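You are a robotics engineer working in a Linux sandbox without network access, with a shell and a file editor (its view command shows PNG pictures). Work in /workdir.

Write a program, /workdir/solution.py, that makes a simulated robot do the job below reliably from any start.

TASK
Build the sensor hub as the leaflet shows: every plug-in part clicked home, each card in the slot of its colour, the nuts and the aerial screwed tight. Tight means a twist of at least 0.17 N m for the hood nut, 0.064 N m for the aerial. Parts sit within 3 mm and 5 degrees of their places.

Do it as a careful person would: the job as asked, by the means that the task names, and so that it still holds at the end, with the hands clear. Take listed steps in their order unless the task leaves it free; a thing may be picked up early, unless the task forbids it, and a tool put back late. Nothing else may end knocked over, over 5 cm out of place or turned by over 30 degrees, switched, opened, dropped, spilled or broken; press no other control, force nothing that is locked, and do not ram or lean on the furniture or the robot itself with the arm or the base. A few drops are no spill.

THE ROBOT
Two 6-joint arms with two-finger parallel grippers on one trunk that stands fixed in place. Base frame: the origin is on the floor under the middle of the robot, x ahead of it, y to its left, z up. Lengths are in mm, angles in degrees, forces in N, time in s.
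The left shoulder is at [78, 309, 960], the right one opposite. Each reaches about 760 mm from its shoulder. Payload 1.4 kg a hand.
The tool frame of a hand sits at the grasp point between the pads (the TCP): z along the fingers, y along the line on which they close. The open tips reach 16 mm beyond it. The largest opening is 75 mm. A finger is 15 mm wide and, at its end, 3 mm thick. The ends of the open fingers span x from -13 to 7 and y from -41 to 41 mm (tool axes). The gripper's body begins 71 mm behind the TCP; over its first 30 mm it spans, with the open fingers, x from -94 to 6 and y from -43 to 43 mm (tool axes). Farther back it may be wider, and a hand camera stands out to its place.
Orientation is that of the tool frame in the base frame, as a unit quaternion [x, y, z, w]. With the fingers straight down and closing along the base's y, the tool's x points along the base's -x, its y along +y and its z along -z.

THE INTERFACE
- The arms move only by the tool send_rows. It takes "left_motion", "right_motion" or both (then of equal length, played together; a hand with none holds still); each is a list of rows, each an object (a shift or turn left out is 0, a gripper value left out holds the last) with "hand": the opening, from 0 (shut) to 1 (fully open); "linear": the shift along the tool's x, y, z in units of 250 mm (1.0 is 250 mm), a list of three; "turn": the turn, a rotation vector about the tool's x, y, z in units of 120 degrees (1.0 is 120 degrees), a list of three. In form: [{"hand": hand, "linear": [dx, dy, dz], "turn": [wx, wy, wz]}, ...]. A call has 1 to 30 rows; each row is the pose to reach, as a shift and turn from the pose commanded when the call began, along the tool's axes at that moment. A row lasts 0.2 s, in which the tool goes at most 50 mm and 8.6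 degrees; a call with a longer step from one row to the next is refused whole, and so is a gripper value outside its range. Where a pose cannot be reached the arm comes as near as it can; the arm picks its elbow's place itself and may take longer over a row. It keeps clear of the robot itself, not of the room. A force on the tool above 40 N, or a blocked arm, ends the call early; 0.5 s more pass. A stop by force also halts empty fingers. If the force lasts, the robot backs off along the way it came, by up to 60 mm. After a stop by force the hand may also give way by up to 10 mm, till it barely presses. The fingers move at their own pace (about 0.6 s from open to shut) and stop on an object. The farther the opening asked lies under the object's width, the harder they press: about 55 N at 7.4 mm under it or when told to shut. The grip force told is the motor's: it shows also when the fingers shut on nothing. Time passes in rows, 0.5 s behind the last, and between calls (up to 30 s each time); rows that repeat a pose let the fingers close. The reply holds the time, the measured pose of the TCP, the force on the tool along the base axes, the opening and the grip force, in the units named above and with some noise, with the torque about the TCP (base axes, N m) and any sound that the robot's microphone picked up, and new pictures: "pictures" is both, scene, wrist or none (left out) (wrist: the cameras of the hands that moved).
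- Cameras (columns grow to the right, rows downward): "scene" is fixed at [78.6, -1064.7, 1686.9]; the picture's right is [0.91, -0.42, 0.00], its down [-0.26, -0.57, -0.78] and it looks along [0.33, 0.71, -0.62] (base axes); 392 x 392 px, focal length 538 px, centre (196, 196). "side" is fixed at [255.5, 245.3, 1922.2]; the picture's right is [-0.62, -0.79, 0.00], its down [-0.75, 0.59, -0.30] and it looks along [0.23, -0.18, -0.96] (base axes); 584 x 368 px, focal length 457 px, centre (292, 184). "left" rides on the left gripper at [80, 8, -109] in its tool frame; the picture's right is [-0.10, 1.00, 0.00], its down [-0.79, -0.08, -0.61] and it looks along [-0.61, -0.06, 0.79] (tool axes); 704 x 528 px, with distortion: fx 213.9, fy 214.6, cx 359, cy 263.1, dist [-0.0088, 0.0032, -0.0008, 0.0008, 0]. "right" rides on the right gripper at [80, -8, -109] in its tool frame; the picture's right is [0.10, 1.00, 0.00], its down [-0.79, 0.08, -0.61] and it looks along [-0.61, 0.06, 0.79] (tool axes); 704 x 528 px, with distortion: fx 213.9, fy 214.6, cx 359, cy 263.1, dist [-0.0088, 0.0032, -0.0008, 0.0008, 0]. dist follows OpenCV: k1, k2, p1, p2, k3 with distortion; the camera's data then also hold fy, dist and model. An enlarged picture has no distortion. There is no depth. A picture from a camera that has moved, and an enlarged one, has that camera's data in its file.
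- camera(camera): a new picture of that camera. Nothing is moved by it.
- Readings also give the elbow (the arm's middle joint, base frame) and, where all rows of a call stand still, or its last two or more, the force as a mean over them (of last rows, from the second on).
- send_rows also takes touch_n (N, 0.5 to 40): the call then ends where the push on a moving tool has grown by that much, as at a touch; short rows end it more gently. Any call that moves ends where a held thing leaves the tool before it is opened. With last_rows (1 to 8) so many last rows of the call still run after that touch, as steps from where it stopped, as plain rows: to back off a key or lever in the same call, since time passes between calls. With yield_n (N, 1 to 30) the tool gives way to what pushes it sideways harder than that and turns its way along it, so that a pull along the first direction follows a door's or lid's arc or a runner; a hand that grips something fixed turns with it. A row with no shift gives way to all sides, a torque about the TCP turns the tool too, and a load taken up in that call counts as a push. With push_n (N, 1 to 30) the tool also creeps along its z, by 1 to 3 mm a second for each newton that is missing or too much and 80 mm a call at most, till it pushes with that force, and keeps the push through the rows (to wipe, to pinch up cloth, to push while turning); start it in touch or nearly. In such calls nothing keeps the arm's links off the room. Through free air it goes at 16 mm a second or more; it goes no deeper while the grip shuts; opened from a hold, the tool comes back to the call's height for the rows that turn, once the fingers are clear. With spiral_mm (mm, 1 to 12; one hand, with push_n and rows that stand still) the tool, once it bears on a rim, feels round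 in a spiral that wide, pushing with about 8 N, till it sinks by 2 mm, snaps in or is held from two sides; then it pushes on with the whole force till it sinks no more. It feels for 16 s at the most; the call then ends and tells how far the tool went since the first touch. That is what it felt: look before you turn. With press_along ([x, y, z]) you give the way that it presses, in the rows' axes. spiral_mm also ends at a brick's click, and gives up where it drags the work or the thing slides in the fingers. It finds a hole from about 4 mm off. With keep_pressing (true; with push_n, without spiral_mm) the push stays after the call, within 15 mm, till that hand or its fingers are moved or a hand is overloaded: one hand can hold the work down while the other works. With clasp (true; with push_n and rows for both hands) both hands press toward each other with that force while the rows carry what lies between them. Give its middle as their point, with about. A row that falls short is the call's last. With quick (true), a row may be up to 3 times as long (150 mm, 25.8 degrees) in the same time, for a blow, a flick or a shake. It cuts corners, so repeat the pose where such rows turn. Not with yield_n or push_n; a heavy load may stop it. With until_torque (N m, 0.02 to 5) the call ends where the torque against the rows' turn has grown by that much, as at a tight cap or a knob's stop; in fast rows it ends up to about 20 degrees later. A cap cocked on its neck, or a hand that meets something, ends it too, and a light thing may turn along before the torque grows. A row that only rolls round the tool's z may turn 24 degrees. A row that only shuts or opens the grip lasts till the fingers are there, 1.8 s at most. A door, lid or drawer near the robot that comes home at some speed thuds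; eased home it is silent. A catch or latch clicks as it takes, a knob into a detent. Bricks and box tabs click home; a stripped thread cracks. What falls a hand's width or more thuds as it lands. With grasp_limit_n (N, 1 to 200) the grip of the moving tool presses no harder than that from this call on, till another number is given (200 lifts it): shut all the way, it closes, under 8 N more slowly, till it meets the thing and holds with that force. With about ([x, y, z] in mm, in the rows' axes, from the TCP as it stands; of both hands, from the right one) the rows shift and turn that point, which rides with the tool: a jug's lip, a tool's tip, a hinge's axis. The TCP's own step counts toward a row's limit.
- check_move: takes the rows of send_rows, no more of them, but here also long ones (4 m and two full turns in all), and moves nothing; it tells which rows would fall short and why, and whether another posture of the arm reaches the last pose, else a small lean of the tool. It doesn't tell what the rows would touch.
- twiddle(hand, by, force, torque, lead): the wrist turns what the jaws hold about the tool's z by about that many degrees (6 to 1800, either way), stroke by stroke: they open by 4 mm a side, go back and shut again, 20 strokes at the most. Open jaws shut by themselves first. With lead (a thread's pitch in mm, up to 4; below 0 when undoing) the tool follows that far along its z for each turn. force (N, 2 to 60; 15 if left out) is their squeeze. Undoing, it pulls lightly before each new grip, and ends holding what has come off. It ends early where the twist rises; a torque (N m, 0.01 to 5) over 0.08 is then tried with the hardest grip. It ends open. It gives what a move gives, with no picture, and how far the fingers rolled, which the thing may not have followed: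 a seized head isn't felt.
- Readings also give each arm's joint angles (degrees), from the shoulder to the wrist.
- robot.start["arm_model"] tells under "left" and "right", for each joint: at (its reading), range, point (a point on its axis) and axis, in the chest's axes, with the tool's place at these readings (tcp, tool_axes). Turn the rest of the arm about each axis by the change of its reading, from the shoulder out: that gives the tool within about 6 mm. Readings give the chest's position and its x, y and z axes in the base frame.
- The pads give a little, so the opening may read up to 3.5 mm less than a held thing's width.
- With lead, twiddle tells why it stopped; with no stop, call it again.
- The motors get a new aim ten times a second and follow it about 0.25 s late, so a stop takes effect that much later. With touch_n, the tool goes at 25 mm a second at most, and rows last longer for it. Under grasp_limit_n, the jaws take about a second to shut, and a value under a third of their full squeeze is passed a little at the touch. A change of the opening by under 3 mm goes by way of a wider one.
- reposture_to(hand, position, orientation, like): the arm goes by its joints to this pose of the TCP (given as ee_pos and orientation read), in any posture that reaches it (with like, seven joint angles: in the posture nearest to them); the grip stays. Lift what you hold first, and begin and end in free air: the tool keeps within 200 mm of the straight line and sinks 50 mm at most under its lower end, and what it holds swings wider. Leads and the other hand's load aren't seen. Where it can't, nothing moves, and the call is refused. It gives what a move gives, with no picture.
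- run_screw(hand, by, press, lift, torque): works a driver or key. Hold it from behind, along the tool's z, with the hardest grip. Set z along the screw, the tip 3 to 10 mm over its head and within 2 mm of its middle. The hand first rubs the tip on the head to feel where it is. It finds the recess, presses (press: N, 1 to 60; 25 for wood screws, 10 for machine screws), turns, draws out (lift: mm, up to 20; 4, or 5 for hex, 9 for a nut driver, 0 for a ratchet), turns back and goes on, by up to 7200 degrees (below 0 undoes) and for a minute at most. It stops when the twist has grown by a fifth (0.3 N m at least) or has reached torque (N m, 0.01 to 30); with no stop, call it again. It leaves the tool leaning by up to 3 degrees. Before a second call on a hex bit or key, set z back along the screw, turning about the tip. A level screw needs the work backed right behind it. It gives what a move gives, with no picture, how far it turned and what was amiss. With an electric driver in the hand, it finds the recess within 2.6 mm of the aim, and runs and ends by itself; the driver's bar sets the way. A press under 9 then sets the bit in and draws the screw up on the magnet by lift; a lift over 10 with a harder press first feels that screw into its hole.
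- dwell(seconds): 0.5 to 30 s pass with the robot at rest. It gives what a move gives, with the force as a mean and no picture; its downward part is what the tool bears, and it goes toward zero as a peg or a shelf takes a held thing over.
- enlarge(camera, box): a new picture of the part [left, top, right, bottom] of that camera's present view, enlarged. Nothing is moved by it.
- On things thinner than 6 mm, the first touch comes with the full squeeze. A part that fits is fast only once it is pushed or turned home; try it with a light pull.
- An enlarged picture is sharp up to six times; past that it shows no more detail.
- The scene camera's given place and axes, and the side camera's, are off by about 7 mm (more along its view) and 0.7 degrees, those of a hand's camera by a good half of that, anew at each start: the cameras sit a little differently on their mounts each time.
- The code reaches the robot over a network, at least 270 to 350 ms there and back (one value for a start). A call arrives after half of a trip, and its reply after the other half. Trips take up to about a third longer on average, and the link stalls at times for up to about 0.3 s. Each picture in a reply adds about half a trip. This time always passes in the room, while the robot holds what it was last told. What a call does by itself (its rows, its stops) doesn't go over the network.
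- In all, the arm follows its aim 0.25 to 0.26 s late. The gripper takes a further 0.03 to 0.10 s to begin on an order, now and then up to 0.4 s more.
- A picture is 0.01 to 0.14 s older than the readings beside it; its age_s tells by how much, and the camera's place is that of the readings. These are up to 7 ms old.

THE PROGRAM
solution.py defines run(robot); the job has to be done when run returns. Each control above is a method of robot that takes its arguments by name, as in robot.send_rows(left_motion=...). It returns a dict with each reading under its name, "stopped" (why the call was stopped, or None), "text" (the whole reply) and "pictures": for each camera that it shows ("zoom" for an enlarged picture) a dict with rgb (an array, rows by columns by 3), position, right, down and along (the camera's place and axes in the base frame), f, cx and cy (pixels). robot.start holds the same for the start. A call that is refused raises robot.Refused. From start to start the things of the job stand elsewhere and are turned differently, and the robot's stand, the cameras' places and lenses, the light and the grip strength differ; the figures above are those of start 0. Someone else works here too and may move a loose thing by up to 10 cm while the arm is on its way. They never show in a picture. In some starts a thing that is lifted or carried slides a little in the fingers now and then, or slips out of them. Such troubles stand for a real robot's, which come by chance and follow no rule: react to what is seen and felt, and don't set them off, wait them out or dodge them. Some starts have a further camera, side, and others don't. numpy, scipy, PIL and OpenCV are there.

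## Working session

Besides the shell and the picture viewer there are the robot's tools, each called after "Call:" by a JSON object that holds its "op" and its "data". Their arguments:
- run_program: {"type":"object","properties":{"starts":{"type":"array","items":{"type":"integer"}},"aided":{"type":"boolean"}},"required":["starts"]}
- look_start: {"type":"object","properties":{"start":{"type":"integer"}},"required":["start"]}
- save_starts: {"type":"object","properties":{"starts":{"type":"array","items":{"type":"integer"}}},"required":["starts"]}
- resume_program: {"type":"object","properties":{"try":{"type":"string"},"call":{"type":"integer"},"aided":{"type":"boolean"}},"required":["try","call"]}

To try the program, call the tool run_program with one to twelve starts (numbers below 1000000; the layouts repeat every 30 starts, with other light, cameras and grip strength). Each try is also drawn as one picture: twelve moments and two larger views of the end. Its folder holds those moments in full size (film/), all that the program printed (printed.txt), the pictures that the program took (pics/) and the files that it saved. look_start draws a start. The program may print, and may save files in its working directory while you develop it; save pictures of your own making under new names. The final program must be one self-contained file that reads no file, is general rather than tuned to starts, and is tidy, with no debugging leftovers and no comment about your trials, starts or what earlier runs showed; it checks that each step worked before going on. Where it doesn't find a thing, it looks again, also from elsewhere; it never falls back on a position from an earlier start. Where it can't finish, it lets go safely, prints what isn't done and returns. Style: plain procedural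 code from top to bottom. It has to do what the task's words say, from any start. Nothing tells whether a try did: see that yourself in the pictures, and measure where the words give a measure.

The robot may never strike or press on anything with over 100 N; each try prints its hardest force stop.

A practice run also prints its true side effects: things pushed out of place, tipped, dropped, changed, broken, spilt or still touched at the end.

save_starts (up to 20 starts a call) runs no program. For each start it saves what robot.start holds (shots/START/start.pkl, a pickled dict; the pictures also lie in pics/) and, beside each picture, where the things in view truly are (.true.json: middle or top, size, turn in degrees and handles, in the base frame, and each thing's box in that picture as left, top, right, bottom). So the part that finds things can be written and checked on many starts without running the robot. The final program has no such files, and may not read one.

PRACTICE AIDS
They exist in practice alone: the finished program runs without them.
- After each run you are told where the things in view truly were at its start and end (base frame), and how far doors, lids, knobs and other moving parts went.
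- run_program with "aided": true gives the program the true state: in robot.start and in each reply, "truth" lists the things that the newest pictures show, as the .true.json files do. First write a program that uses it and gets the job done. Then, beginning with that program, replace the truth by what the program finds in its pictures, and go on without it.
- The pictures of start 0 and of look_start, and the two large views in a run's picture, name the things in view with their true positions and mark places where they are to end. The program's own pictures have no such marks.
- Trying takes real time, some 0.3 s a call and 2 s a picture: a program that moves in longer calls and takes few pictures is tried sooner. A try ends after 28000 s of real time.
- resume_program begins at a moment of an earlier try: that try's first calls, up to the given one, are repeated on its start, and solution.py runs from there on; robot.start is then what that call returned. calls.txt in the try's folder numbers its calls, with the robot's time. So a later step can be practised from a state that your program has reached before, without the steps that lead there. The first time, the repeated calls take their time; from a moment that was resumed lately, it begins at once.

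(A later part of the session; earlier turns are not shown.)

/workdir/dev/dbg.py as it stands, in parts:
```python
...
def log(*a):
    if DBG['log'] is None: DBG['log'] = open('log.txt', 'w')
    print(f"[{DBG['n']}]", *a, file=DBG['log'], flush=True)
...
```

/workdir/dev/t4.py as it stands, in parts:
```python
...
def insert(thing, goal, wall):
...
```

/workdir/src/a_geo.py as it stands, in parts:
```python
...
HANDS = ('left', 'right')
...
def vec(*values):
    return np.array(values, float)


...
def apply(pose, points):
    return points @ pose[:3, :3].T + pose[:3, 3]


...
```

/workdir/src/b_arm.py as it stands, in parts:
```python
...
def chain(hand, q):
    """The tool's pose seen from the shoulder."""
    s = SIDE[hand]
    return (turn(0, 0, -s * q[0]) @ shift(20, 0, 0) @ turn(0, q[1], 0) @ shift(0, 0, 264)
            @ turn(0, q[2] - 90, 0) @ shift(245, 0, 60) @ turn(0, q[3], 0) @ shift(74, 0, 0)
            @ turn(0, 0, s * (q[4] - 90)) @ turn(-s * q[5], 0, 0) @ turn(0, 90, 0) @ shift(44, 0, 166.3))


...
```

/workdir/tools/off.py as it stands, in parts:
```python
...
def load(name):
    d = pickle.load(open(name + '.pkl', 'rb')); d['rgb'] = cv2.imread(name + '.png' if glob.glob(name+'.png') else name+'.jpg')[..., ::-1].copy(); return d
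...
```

```bash
cd /workdir; export OMP_NUM_THREADS=1; cat src/b_arm.py; cat > ana/fric.py <<'E'
import sys,re; sys.path.insert(0,'/workdir/tools'); from off import *
exec(HEAD); D=[]
for run in sorted(glob.glob('/workdir/runs/023_start*')):
    C=pickle.load(open(run+'/calls.pkl','rb')); L=open(run+'/log.txt',errors='ignore').read().split('\n')
    if any('REFUSED' in l for l in L): continue
    contact=set(); held={}; cur={'left':None,'right':None}; ev={}
    for l in L:
        m=re.match(r'\[(\d+)\] +(?:t\d+)? *(.*)',l)
        if not m or not m.group(2): continue
        n,w=int(m.group(1)),m.group(2).split()
        if w[0]=='pick' and w[1]!='->': h,kind=w[1],w[2]
        if w[0]=='close_on' and w[2]=='True': ev[n]=(h,kind)
        if w[0] in('bear','enter','push_home','twist_of'): contact|={n,n-1,n-2} if w[0]=='push_home' else {n}
        if w[0]=='drag' and w[1]!='->': d0=n
        if w[0]=='drag' and w[1]=='->': contact|=set(range(d0,n))
        if w[0]=='SCREW': s0=n; contact|=set(range(n,n+140))
    for h in HANDS:
        last=None; load=None
        for n,(name,kw,r,A) in enumerate(C,1):
            if name=='enlarge' or h+'_ee_pos' not in r or A[h]['aim'] is None: continue
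            if n in ev and ev[n][0]==h: load=ev[n][1]; got=n; w0=r[h+'_grip_width']
            if load and r[h+'_grip_width']>w0+3: load=None
            q,a=A[h]['q'],A[h]['aim']
            if last and name=='send_rows' and not r['stopped'] and n not in contact and np.abs(a-last[1]).max()>0 and np.abs(a-q).max()<5:
                D.append(dict(run=run[-3:],h=h,n=n,q=q,dq=q-last[0],da=a-last[1],lag=a-q,load=load))
            last=q,a
pickle.dump(D,open('/tmp/fric.pkl','wb')); print(len(D))
E
python3 ana/fric.py; cat > ana/fric2.py <<'E'
import sys,re; sys.path.insert(0,'/workdir/tools'); from off import *
exec(HEAD); D=pickle.load(open('/tmp/fric.pkl','rb'))
for d in D:
    pts=lambda q:np.array([apply(chain(d['h'],q),vec(*p))[2] for p in((-44,0,-186),(0,0,0))]+[264*np.cos(np.radians(q[1]))])
    d['lev']=-np.array([pts(d['q']+.01*e)-pts(d['q']) for e in np.eye(6)])*100*57.3/1000
for j in range(6):
    S=[d for d in D if .35<abs(d['dq'][j]) and (abs(d['dq']).max()<8 or abs(d['dq'][j])>1) and np.sign(d['dq'][j])==np.sign(d['da'][j]) and abs(d['dq']).max()<15]
    s=np.array([np.sign(d['dq'][j]) for d in S]); y=np.array([d['lag'][j] for d in S]); Lv=np.array([d['lev'][j] for d in S])
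    b=np.array([d['load']=='board' for d in S]); ho=np.array([d['load']=='hood' for d in S]); keys=sorted({(d['run'],d['h']) for d in S}); K=np.array([[(d['run'],d['h'])==k for k in keys] for d in S])*1.
    g=Lv[:,1] if j>2 else Lv[:,0]
    def go(X,name,show):
        w=np.ones(len(y))
        for _ in range(6): c=np.linalg.lstsq(X*w[:,None],y*w,rcond=None)[0]; r=y-X@c; w=1/np.sqrt(1+(r/.3)**2)
        print(f'  {name} mad {1.48*np.median(abs(r)):.2f}',c[:show].round(2),*( ['sd sag %.2f fric %.2f'%(c[show:show+len(keys)].std(),c[show+len(keys):].std()),'mean',c[show:show+len(keys)].mean().round(2),c[show+len(keys):].mean().round(2)] if len(c)>show else []))
    print('J',j+1,len(S),'lever range',np.percentile(g,[5,95]).round(2))
    go(np.c_[s*0+1,s],'const',2)
    F=np.c_[g,b*Lv[:,1],ho*Lv[:,1],s*abs(g),s*b*abs(Lv[:,1]),s*ho*abs(Lv[:,1])]
    go(np.c_[F,s*0+1,s],'model',8); go(np.c_[F,K,K*s[:,None]],'+runs',6)
E
python3 ana/fric2.py
```

```text
# ---------------------------------------------------------------- kinematics

LOWEST = vec(-148, -88, 20, -88, 2, -118)
HIGHEST = vec(173, 118, 175, 88, 178, 118)
STIFFNESS = vec(80, 80, 80, 20, 10, 10)
FRICTION = vec(0.2, 0.8, 0.45, 0.55, 0.35, 0.3)


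def shoulder(hand):
    return shift(60, 300 * SIDE[hand], 960)


def chain(hand, q):
    """The tool's pose seen from the shoulder."""
    s = SIDE[hand]
    return (turn(0, 0, -s * q[0]) @ shift(20, 0, 0) @ turn(0, q[1], 0) @ shift(0, 0, 264)
            @ turn(0, q[2] - 90, 0) @ shift(245, 0, 60) @ turn(0, q[3], 0) @ shift(74, 0, 0)
            @ turn(0, 0, s * (q[4] - 90)) @ turn(-s * q[5], 0, 0) @ turn(0, 90, 0) @ shift(44, 0, 166.3))


def unchain(hand, pose):
    """The joint angles for tool poses seen from the shoulder. Out of reach, the elbow comes out straight."""
    x, y, z, place = (pose[..., :3, i] for i in range(4))
    wrist = place - 166.3 * z - 44 * x
    heading = np.arctan2(wrist[..., 1], wrist[..., 0])
    ahead = np.stack([np.cos(heading), np.sin(heading), 0 * heading], -1)
    aside = np.stack([-np.sin(heading), np.cos(heading), 0 * heading], -1)
    swing = np.arcsin(np.clip((z * aside).sum(-1), -1, 1))
    pitch = np.arctan2(-z[..., 2], (z * ahead).sum(-1))
    roll = np.arctan2((x * aside).sum(-1), (y * aside).sum(-1))
    out = (wrist * ahead).sum(-1) - 20 - 74 * np.cos(pitch)
    up = wrist[..., 2] + 74 * np.sin(pitch)
    upper, fore = 264, np.hypot(245, 60)
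    bend = np.arccos(np.clip((out ** 2 + up ** 2 - upper ** 2 - fore ** 2) / (2 * upper * fore), -1, 1))
    lift = np.arctan2(out, up) - np.arctan2(fore * np.sin(bend), upper + fore * np.cos(bend))
    elbow, s = bend + np.arctan2(60, 245), SIDE[hand]
    return np.degrees(np.stack([-s * heading, lift, elbow, pitch - lift - elbow + np.pi / 2,
                                s * swing + np.pi / 2, -s * roll], -1))


def leeway(q):
    return np.minimum(q - LOWEST, HIGHEST - q).min(-1)


def mount(hand):
    """The hand camera's given pose in the tool frame."""
    s = SIDE[hand]
    right, along = vec(-0.0978 * s, 0.9952, 0), vec(-0.6093, -0.0599 * s, 0.7907)
    return frame(vec(80, 8 * s, -109.1), np.stack([right, np.cross(along, right), along], 1))
1885
J 1 97 lever range [-0.  0.]
  const mad 0.13 [0.02 0.25]
  model mad 0.13 [ 0.   -0.    0.    0.   -0.    0.    0.02  0.25]
  +runs mad 0.09 [-0.  0. -0.  0.  0.  0.] sd sag 0.07 fric 0.08 mean 0.02 0.21
J 2 753 lever range [0.27 0.52]
  const mad 0.26 [-0.12  0.89]
  model mad 0.22 [-0.55 -1.32 -1.72  1.55  0.29  0.08  0.12  0.26]
  +runs mad 0.19 [-0.62 -1.32 -1.76  1.55  0.31  0.21] sd sag 0.05 fric 0.07 mean 0.15 0.25
J 3 725 lever range [0.18 0.28]
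  const mad 0.38 [-0.08  0.46]
  model mad 0.37 [ 0.5  -0.96 -2.12 -0.45 -0.32  0.55 -0.18  0.55]
  +runs mad 0.33 [ 0.49 -0.89 -1.91 -0.46 -0.27  0.36] sd sag 0.10 fric 0.08 mean -0.19 0.56
J 4 844 lever range [-0.04  0.13]
  const mad 0.37 [-0.06  0.56]
  model mad 0.34 [-0.43 -8.61 -9.8   0.51 -0.23 -0.71 -0.03  0.53]
  +runs mad 0.30 [ -0.26  -9.01 -10.6    0.76  -0.81  -1.04] sd sag 0.08 fric 0.09 mean -0.02 0.55
J 5 300 lever range [-0.05  0.05]
  const mad 0.19 [0.02 0.44]
  model mad 0.18 [  0.07  -7.42 -14.52   1.55  -2.8   -3.95   0.01   0.4 ]
  +runs mad 0.15 [  0.29  -8.31 -14.67   1.83  -3.77   2.49] sd sag 0.05 fric 0.08 mean -0.01 0.38
J 6 410 lever range [-0.  0.]
  const mad 0.17 [-0.01  0.42]
  model mad 0.16 [  0.04  27.57 -33.64   0.03 -20.83  -9.92  -0.01   0.42]
  +runs mad 0.15 [ -0.25 -29.06  15.51  -0.7  -47.78  12.61] sd sag 0.06 fric 0.06 mean -0.0 0.41
```

```bash
cd /workdir; wc -l src/*.py dev/dbg.py dev/t9.py; cat src/e_state.py src/f_move.py
```

```text
    91 src/a_geo.py
    51 src/b_arm.py
   151 src/c_models.py
   174 src/d_vision.py
   140 src/e_state.py
   151 src/f_move.py
    64 src/g_look.py
   122 src/h_plan.py
   337 src/i_find.py
   214 src/j_grasps.py
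   219 src/k_handle.py
   122 src/l_drag.py
   187 src/m_build.py
    30 src/n_main.py
   102 dev/dbg.py
    33 dev/t9.py
  2188 total


# ---------------------------------------------------------------- what is known: one Kalman filter for arms and things

# An arm's errors: of its base, its joints' zeros, its tool, a part that changes as it moves, and its camera's mount.
ARM_SPREAD = vec(6, 6, 7, 0.6, 0.6, 0.6, 0.2, 0.4, 0.8, 2.5, 1.2, 2.5, 2.3, 2.3, 2.3,
                 0.8, 0.8, 0.8, 0.25, 0.25, 0.25, 3, 3, 3, 0.4, 0.4, 0.4)
SLOTS = {'left': np.arange(27), 'right': np.arange(27, 54)}
WORLD = {}
ARMS = {}
THINGS = []


def begin(robot):
    kinds = [kind for kind, count in COUNTS.items() for _ in range(count)]
    THINGS[:] = [{'kind': kind, 'slots': 54 + 6 * i + np.arange(6), 'found': False, 'hand': None, 'home': False, 'failed': []}
                 for i, kind in enumerate(kinds)]
    spread = np.concatenate([ARM_SPREAD, ARM_SPREAD, np.zeros(6 * len(kinds))])
    WORLD.update(robot=robot, state=0 * spread, spread=np.diag(spread ** 2), heard=[], suspects=[], kept=[])
    for hand in HANDS:
        WORLD['state'][SLOTS[hand][2]] = -5
        ARMS[hand] = {'held': None, 'q': np.zeros(6), 'sag': np.zeros(6), 'friction': FRICTION, 'synced': False}
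    take_readings(robot.start)


def take_readings(reply):
    for hand, arm in ARMS.items():
        if hand + '_ee_pos' in reply:
            q = np.delete(reply[hand + '_joint angles'], 2).astype(float)
            place = apply(shoulder(hand), chain(hand, q)[:3, 3])
            rates = np.array([apply(shoulder(hand), chain(hand, q + 0.01 * e)[:3, 3]) - place for e in np.eye(6)]) * 100
            q += rates @ np.linalg.solve(rates.T @ rates + 30 * np.eye(3), reply[hand + '_ee_pos'] - place)
            kept, drift = np.exp(-max(0, np.abs(q - arm['q']).max() - 0.3) / 25), SLOTS[hand][15:21]
            WORLD['state'][drift] *= kept
            WORLD['spread'][drift] *= kept
            WORLD['spread'][:, drift] *= kept
            WORLD['spread'][drift, drift] += (1 - kept ** 2) * ARM_SPREAD[15:21] ** 2
            arm.update(q=q, width=reply[hand + '_grip_width'])


def call(name, **arguments):
    reply = getattr(WORLD['robot'], name)(**arguments)
    take_readings(reply)
    WORLD['heard'] += re.findall(r'snap|pop|crack', ' '.join(re.findall(r'heard:.*', reply['text'])))
    if reply['stopped'] or 'out of reach' in reply['text']:
        for arm in ARMS.values():
            arm['synced'] = False
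    return reply


def arm_ends(hand):
    error = WORLD['state'][SLOTS[hand]]
    return shoulder(hand) @ from_twist(error[:6]), error[6:12], shift(*error[12:15]) @ from_twist(error[15:21])


def tool_pose(hand, q=None):
    """Where the tool truly is at the joint readings q, or now."""
    base, zeros, tool = arm_ends(hand)
    return base @ chain(hand, (ARMS[hand]['q'] if q is None else q) + zeros) @ tool


def joints_for(hand, pose):
    base, zeros, tool = arm_ends(hand)
    return unchain(hand, inv(base) @ pose @ inv(tool)) - zeros


def lens(hand):
    error = WORLD['state'][SLOTS[hand]]
    return shift(*error[21:24]) @ mount(hand) @ turn(*error[24:])


def camera_pose(hand, q=None):
    return tool_pose(hand, q) @ lens(hand)


def own_pose(thing):
    """A thing's pose on its carrier."""
    return thing['anchor'] @ from_twist(WORLD['state'][thing['slots']])


def carrier_of(thing):
    """The pose of what a thing moves with: the hand that holds it, the chassis once it is home, or else the room."""
    return tool_pose(thing['hand']) if thing['hand'] else own_pose(the('chassis')) if thing['home'] else np.eye(4)


def pose_of(thing):
    return carrier_of(thing) @ own_pose(thing)


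def place_of(thing):
    return apply(pose_of(thing), MIDDLES[thing['kind']])


def loosen(thing, slack):
    """Adds doubt to a thing's pose; slack holds shifts and turns along the axes of the room."""
    axes = np.kron(np.eye(2), pose_of(thing)[:3, :3])
    WORLD['spread'][np.ix_(thing['slots'], thing['slots'])] += axes.T @ np.diag(np.square(slack)) @ axes


def set_pose(thing, pose, slack, hand=None, home=False):
    thing.update(found=True, hand=hand, home=home)
    thing['anchor'] = inv(carrier_of(thing)) @ pose
    WORLD['state'][thing['slots']] = 0
    WORLD['spread'][thing['slots']] = WORLD['spread'][:, thing['slots']] = 0
    loosen(thing, slack)


def things_of(*kinds):
    return [thing for thing in THINGS if thing['kind'] in kinds]


def the(kind):
    return things_of(kind)[0]


def known(*skipped):
    return [thing for thing in THINGS if thing['found'] and not any(thing is other for other in skipped)]


def linearised(function, slots):
    """A pose that depends on the state, and the rates of its twist."""
    pose, rates, state = function(), np.zeros((6, len(WORLD['state']))), WORLD['state']
    for slot in slots:
        state[slot] += 0.01
        rates[:, slot] = twist(inv(pose) @ function()) * 100
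        state[slot] -= 0.01
    return pose, rates


def correct(rates, residual, noise, gate):
    """The filter's update. A measurement far outside what was expected is left out."""
    spread = WORLD['spread']
    inverse = np.linalg.inv(rates @ spread @ rates.T + noise)
    surprise = residual @ inverse @ residual
    if surprise < gate:
        gain = spread @ rates.T @ inverse / max(1, surprise / 25)
        WORLD['state'] += gain @ residual
        spread = spread - gain @ rates @ spread
        WORLD['spread'] = (spread + spread.T) / 2
    return surprise < gate


# ---------------------------------------------------------------- moving the arms

# How unevenly each joint slips, in degrees, and all the sets of joints that a small move could use.
JERK = vec(0.09, 0.15, 0.28, 0.26, 0.11, 0.11)
JOINT_SETS = np.array(list(itertools.product((0, 1), repeat=6))[1:])
SHOULDER = np.eye(6)[1]


def sync(hand):
    """Gives the arm an absolute command, so that the command that later rows start from is known."""
    arm = ARMS[hand]
    arm['aim'] = np.clip(arm['q'] + arm['sag'], LOWEST + 1, HIGHEST - 1)
    pose, arm['synced'] = shoulder(hand) @ chain(hand, arm['aim']), True
    try:
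        call('reposture_to', hand=hand, position=pose[:3, 3].tolist(), like=np.insert(arm['aim'], 2, 0).tolist(),
             orientation=Rotation.from_matrix(pose[:3, :3]).as_quat().tolist())
    except WORLD['robot'].Refused:
        arm['aim'] = arm['q']


def aim_of(hand):
    if not ARMS[hand]['synced']:
        sync(hand)
    return ARMS[hand]['aim']


def paced(hand, aims, pace):
    """Joint commands, one a row, that pass through the aims at no more than pace (mm a row)."""
    rows = []
    for a, b in zip(aims, aims[1:]):
        poses = np.array([chain(hand, q) for q in np.linspace(a, b, 7)])
        steps = twist(inv(poses[:-1]) @ poses[1:])
        length = 6 * max(np.linalg.norm(steps[:, :3], axis=1).max(), 5.5 * np.linalg.norm(steps[:, 3:], axis=1).max())
        rows += list(np.linspace(a, b, int(length / pace) + 2)[1:])
    return rows


def play(rows, opening=None, **options):
    """Runs each hand's command through its list of joint aims, one a row. Tells whether nothing stopped it."""
    pace = 130 if options.get('quick') else 46
    rows = {hand: paced(hand, [aim_of(hand), *np.clip(aims, LOWEST - 1, HIGHEST + 1)], pace) for hand, aims in rows.items()}
    count = max(map(len, rows.values()))
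    for begun in range(0, count, 30):
        motions = {}
        for hand, aims in rows.items():
            part = [aims[min(i, len(aims) - 1)] for i in range(begun, min(count, begun + 30))]
            steps = twist(inv(chain(hand, ARMS[hand]['aim'])) @ np.array([chain(hand, q) for q in part]))
            motions[hand + '_motion'] = [{'linear': (s[:3] / 250).tolist(), 'turn': (s[3:] / 120).tolist()} for s in steps]
            if opening is not None:
                motions[hand + '_motion'][0]['hand'] = float(np.clip(opening / 75, 0, 1))
            ARMS[hand]['aim'] = part[-1]
        call('send_rows', **motions, **options)
        if not all(ARMS[hand]['synced'] for hand in rows):
            return False
    return True


def leading(hand, path, pace):
    """Joint commands for a path of joint readings. They first take up each joint's friction, and then lead it by that."""
    arm = ARMS[hand]
    aim_of(hand)
    steps = np.diff([arm['q'], *path], axis=0)
    arm['way'] = np.sign(steps[-1]) * (np.abs(steps[-1]) > 0.02)
    leads = arm['sag'] + arm['friction'] * np.sign(steps) * (np.abs(steps) > 0.02)
    return [arm['q'] + leads[0]] + paced(hand, [arm['q'] + leads[0], *(path + leads)], pace)


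def follow(hand, path, pace=42, **options):
    """Takes a hand along a path of joint readings in free air, and learns how far its joints sag and stick there."""
    aims, arm = leading(hand, path, pace), ARMS[hand]
    before = arm['q']
    if not play({hand: aims}, **options):
        return False
    lag = arm['aim'] - arm['q'] - arm['sag']
    if np.abs(lag).max() > 5:
        arm['synced'] = False
        return False
    excess = lag - np.where(arm['way'], arm['way'] * arm['friction'], np.clip(lag, -arm['friction'], arm['friction']))
    excess += 0.15 * arm['way'] * (np.abs(arm['q'] - before) < 0.03)
    arm['sag'] = np.clip(arm['sag'] + excess - 0.6 * np.clip(excess, -0.5, 0.5), -3.5, 3.5)
    arm['friction'] = np.clip(arm['friction'] + 0.12 * arm['way'] * np.clip(excess, -0.4, 0.4), 0.1, 1.3)
    return True


def line(hand, *poses, step=25):
    """Joint readings along straight lines from the tool's present pose through the poses."""
    path, here = [], tool_pose(hand)
    for pose in poses:
        change = twist(inv(here) @ pose)
        count = int(max(norm(change[:3]), 4 * norm(change[3:])) / step) + 1
        path += [joints_for(hand, here @ from_twist(change * (i + 1) / count)) for i in range(count)]
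        here = pose
    return path


def slide(hand, *poses, pace=25, **options):
    return follow(hand, line(hand, *poses), pace, **options)


def levers(hand, point):
    """How a point that rides with the tool shifts and turns for a degree of each joint."""
    q, local = ARMS[hand]['q'], inv(tool_pose(hand)) @ shift(*point)
    return np.array([twist(shift(*-point) @ tool_pose(hand, q + 0.01 * e) @ local) for e in np.eye(6)]) * 100


def yielding(hand, point):
    """How far the command has to lead the joints for each newton and newton metre that the tool exerts at a point."""
    return np.degrees(levers(hand, point) * np.repeat((0.18 / np.pi, 1), 3) / STIFFNESS[:, None])


def miss_of(hand, pose, point):
    """How far off the pose the tool is: sideways at the point, in height, and in angle."""
    error = tool_pose(hand) @ inv(pose)
    off = apply(error, point) - point
    return norm(off[:2]), off[2], norm(rotvec(error))


def settle(hand, pose, within, tries, point=None, above=0.0, size=30):
    """Brings the tool close to a pose nearby, or to that far above it on the shoulder's arc, by as few joints as will do.

    The miss is reckoned at a point of a thing of that size, and counts less along the arc."""
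    miss = np.inf
    for _ in range(tries):
        rates = levers(hand, pose[:3, 3] if point is None else point)
        change = joints_for(hand, pose) - ARMS[hand]['q'] + SHOULDER * above / rates[1, 2]
        rates[:, :2] -= np.outer(rates[:, 2], np.clip(rates[1, :2] / rates[1, 2], -1, 1))
        rates *= 1, 1, 0.4, 0.3 + size / 250, 0.3 + size / 250, size / 57
        before, miss = miss, norm(change @ rates)
        if miss < within or miss > max(4, 0.85 * before):
            break
        if miss > 7:
            slide(hand, tool_pose(hand, ARMS[hand]['q'] + change), pace=15)
            continue
        steps = np.array([change @ rates @ np.linalg.pinv(rates * used[:, None]) for used in JOINT_SETS])
        misses = (((steps - change) @ rates) ** 2).sum(1) + JOINT_SETS @ (JERK ** 2 * (rates ** 2).sum(1))
        follow(hand, [ARMS[hand]['q'] + steps[np.argmin(misses)]], 6)


def bear(hand, pose, point, force, arc=0.0):
    """Goes down to a pose and bears on whatever holds the tool back with up to that force.

    It goes the first bit of the way by the shoulder alone, whose arc is truer than a line of all joints."""
    q, rates = ARMS[hand]['q'], levers(hand, point)
    aims = leading(hand, [q - SHOULDER * arc / rates[1, 2]] * (arc > 0) + [joints_for(hand, pose)], 4)
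    return play({hand: aims + paced(hand, [aims[-1], aims[-1] - force * yielding(hand, point)[:, 2]], 5)})


def grip(hand, opening, **options):
    return call('send_rows', **{hand + '_motion': [{'hand': float(np.clip(opening / 75, 0, 1))}]}, **options)
```

```bash
cd /workdir; cat src/a_geo.py src/b_arm.py
```

```text
import itertools
import re

import cv2
import numpy as np
from scipy.ndimage import maximum_filter1d
from scipy.spatial import ConvexHull, cKDTree
from scipy.spatial.transform import Rotation

TABLE = 740.0
HANDS = ('left', 'right')
SIDE = {'left': 1, 'right': -1}
OTHER = {'left': 'right', 'right': 'left'}


# ---------------------------------------------------------------- poses

def vec(*values):
    return np.array(values, float)


def first(items):
    return items[0]


def norm(v):
    return float(np.linalg.norm(v))


def unit(v):
    return v / np.maximum(np.linalg.norm(v, axis=-1, keepdims=True), 1e-9)


def wrap(angle, period=360):
    return (angle + period / 2) % period - period / 2


def shift(x, y, z):
    pose = np.eye(4)
    pose[:3, 3] = x, y, z
    return pose


def turn(x, y, z):
    """The pose of a rotation vector in degrees."""
    pose = np.eye(4)
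    pose[:3, :3] = cv2.Rodrigues(np.radians(vec(x, y, z)))[0]
    return pose


def frame(place, axes):
    pose = shift(*place)
    pose[:3, :3] = Rotation.from_matrix(axes).as_matrix()
    return pose


def rotvec(pose):
    return Rotation.from_matrix(pose[..., :3, :3]).as_rotvec(degrees=True)


def twist(pose):
    return np.concatenate([pose[..., :3, 3], rotvec(pose)], -1)


def from_twist(v):
    return shift(*v[:3]) @ turn(*v[3:])


def inv(pose):
    return np.linalg.inv(pose)


def apply(pose, points):
    return points @ pose[:3, :3].T + pose[:3, 3]


def yaw_of(pose):
    return float(np.degrees(np.arctan2(pose[1, 0] - pose[0, 1], pose[0, 0] + pose[1, 1])))


def lean_of(pose):
    return float(np.degrees(np.arccos(np.clip(pose[2, 2], -1, 1))))


def upright(x, y, z, yaw):
    return shift(x, y, z) @ turn(0, 0, yaw)


def pointing(yaw, tilt=0.0):
    """Fingers down, leaning by tilt so that they point toward the heading yaw."""
    return turn(0, 0, yaw) @ turn(0, 180 - tilt, 0)


# ---------------------------------------------------------------- kinematics

LOWEST = vec(-148, -88, 20, -88, 2, -118)
HIGHEST = vec(173, 118, 175, 88, 178, 118)
STIFFNESS = vec(80, 80, 80, 20, 10, 10)
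FRICTION = vec(0.2, 0.8, 0.45, 0.55, 0.35, 0.3)


def shoulder(hand):
    return shift(60, 300 * SIDE[hand], 960)


def chain(hand, q):
    """The tool's pose seen from the shoulder."""
    s = SIDE[hand]
    return (turn(0, 0, -s * q[0]) @ shift(20, 0, 0) @ turn(0, q[1], 0) @ shift(0, 0, 264)
            @ turn(0, q[2] - 90, 0) @ shift(245, 0, 60) @ turn(0, q[3], 0) @ shift(74, 0, 0)
            @ turn(0, 0, s * (q[4] - 90)) @ turn(-s * q[5], 0, 0) @ turn(0, 90, 0) @ shift(44, 0, 166.3))


def unchain(hand, pose):
    """The joint angles for tool poses seen from the shoulder. Out of reach, the elbow comes out straight."""
    x, y, z, place = (pose[..., :3, i] for i in range(4))
    wrist = place - 166.3 * z - 44 * x
    heading = np.arctan2(wrist[..., 1], wrist[..., 0])
    ahead = np.stack([np.cos(heading), np.sin(heading), 0 * heading], -1)
    aside = np.stack([-np.sin(heading), np.cos(heading), 0 * heading], -1)
    swing = np.arcsin(np.clip((z * aside).sum(-1), -1, 1))
    pitch = np.arctan2(-z[..., 2], (z * ahead).sum(-1))
    roll = np.arctan2((x * aside).sum(-1), (y * aside).sum(-1))
    out = (wrist * ahead).sum(-1) - 20 - 74 * np.cos(pitch)
    up = wrist[..., 2] + 74 * np.sin(pitch)
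    upper, fore = 264, np.hypot(245, 60)
    bend = np.arccos(np.clip((out ** 2 + up ** 2 - upper ** 2 - fore ** 2) / (2 * upper * fore), -1, 1))
    lift = np.arctan2(out, up) - np.arctan2(fore * np.sin(bend), upper + fore * np.cos(bend))
    elbow, s = bend + np.arctan2(60, 245), SIDE[hand]
    return np.degrees(np.stack([-s * heading, lift, elbow, pitch - lift - elbow + np.pi / 2,
                                s * swing + np.pi / 2, -s * roll], -1))


def leeway(q):
    return np.minimum(q - LOWEST, HIGHEST - q).min(-1)


def mount(hand):
    """The hand camera's given pose in the tool frame."""
    s = SIDE[hand]
    right, along = vec(-0.0978 * s, 0.9952, 0), vec(-0.6093, -0.0599 * s, 0.7907)
    return frame(vec(80, 8 * s, -109.1), np.stack([right, np.cross(along, right), along], 1))
```

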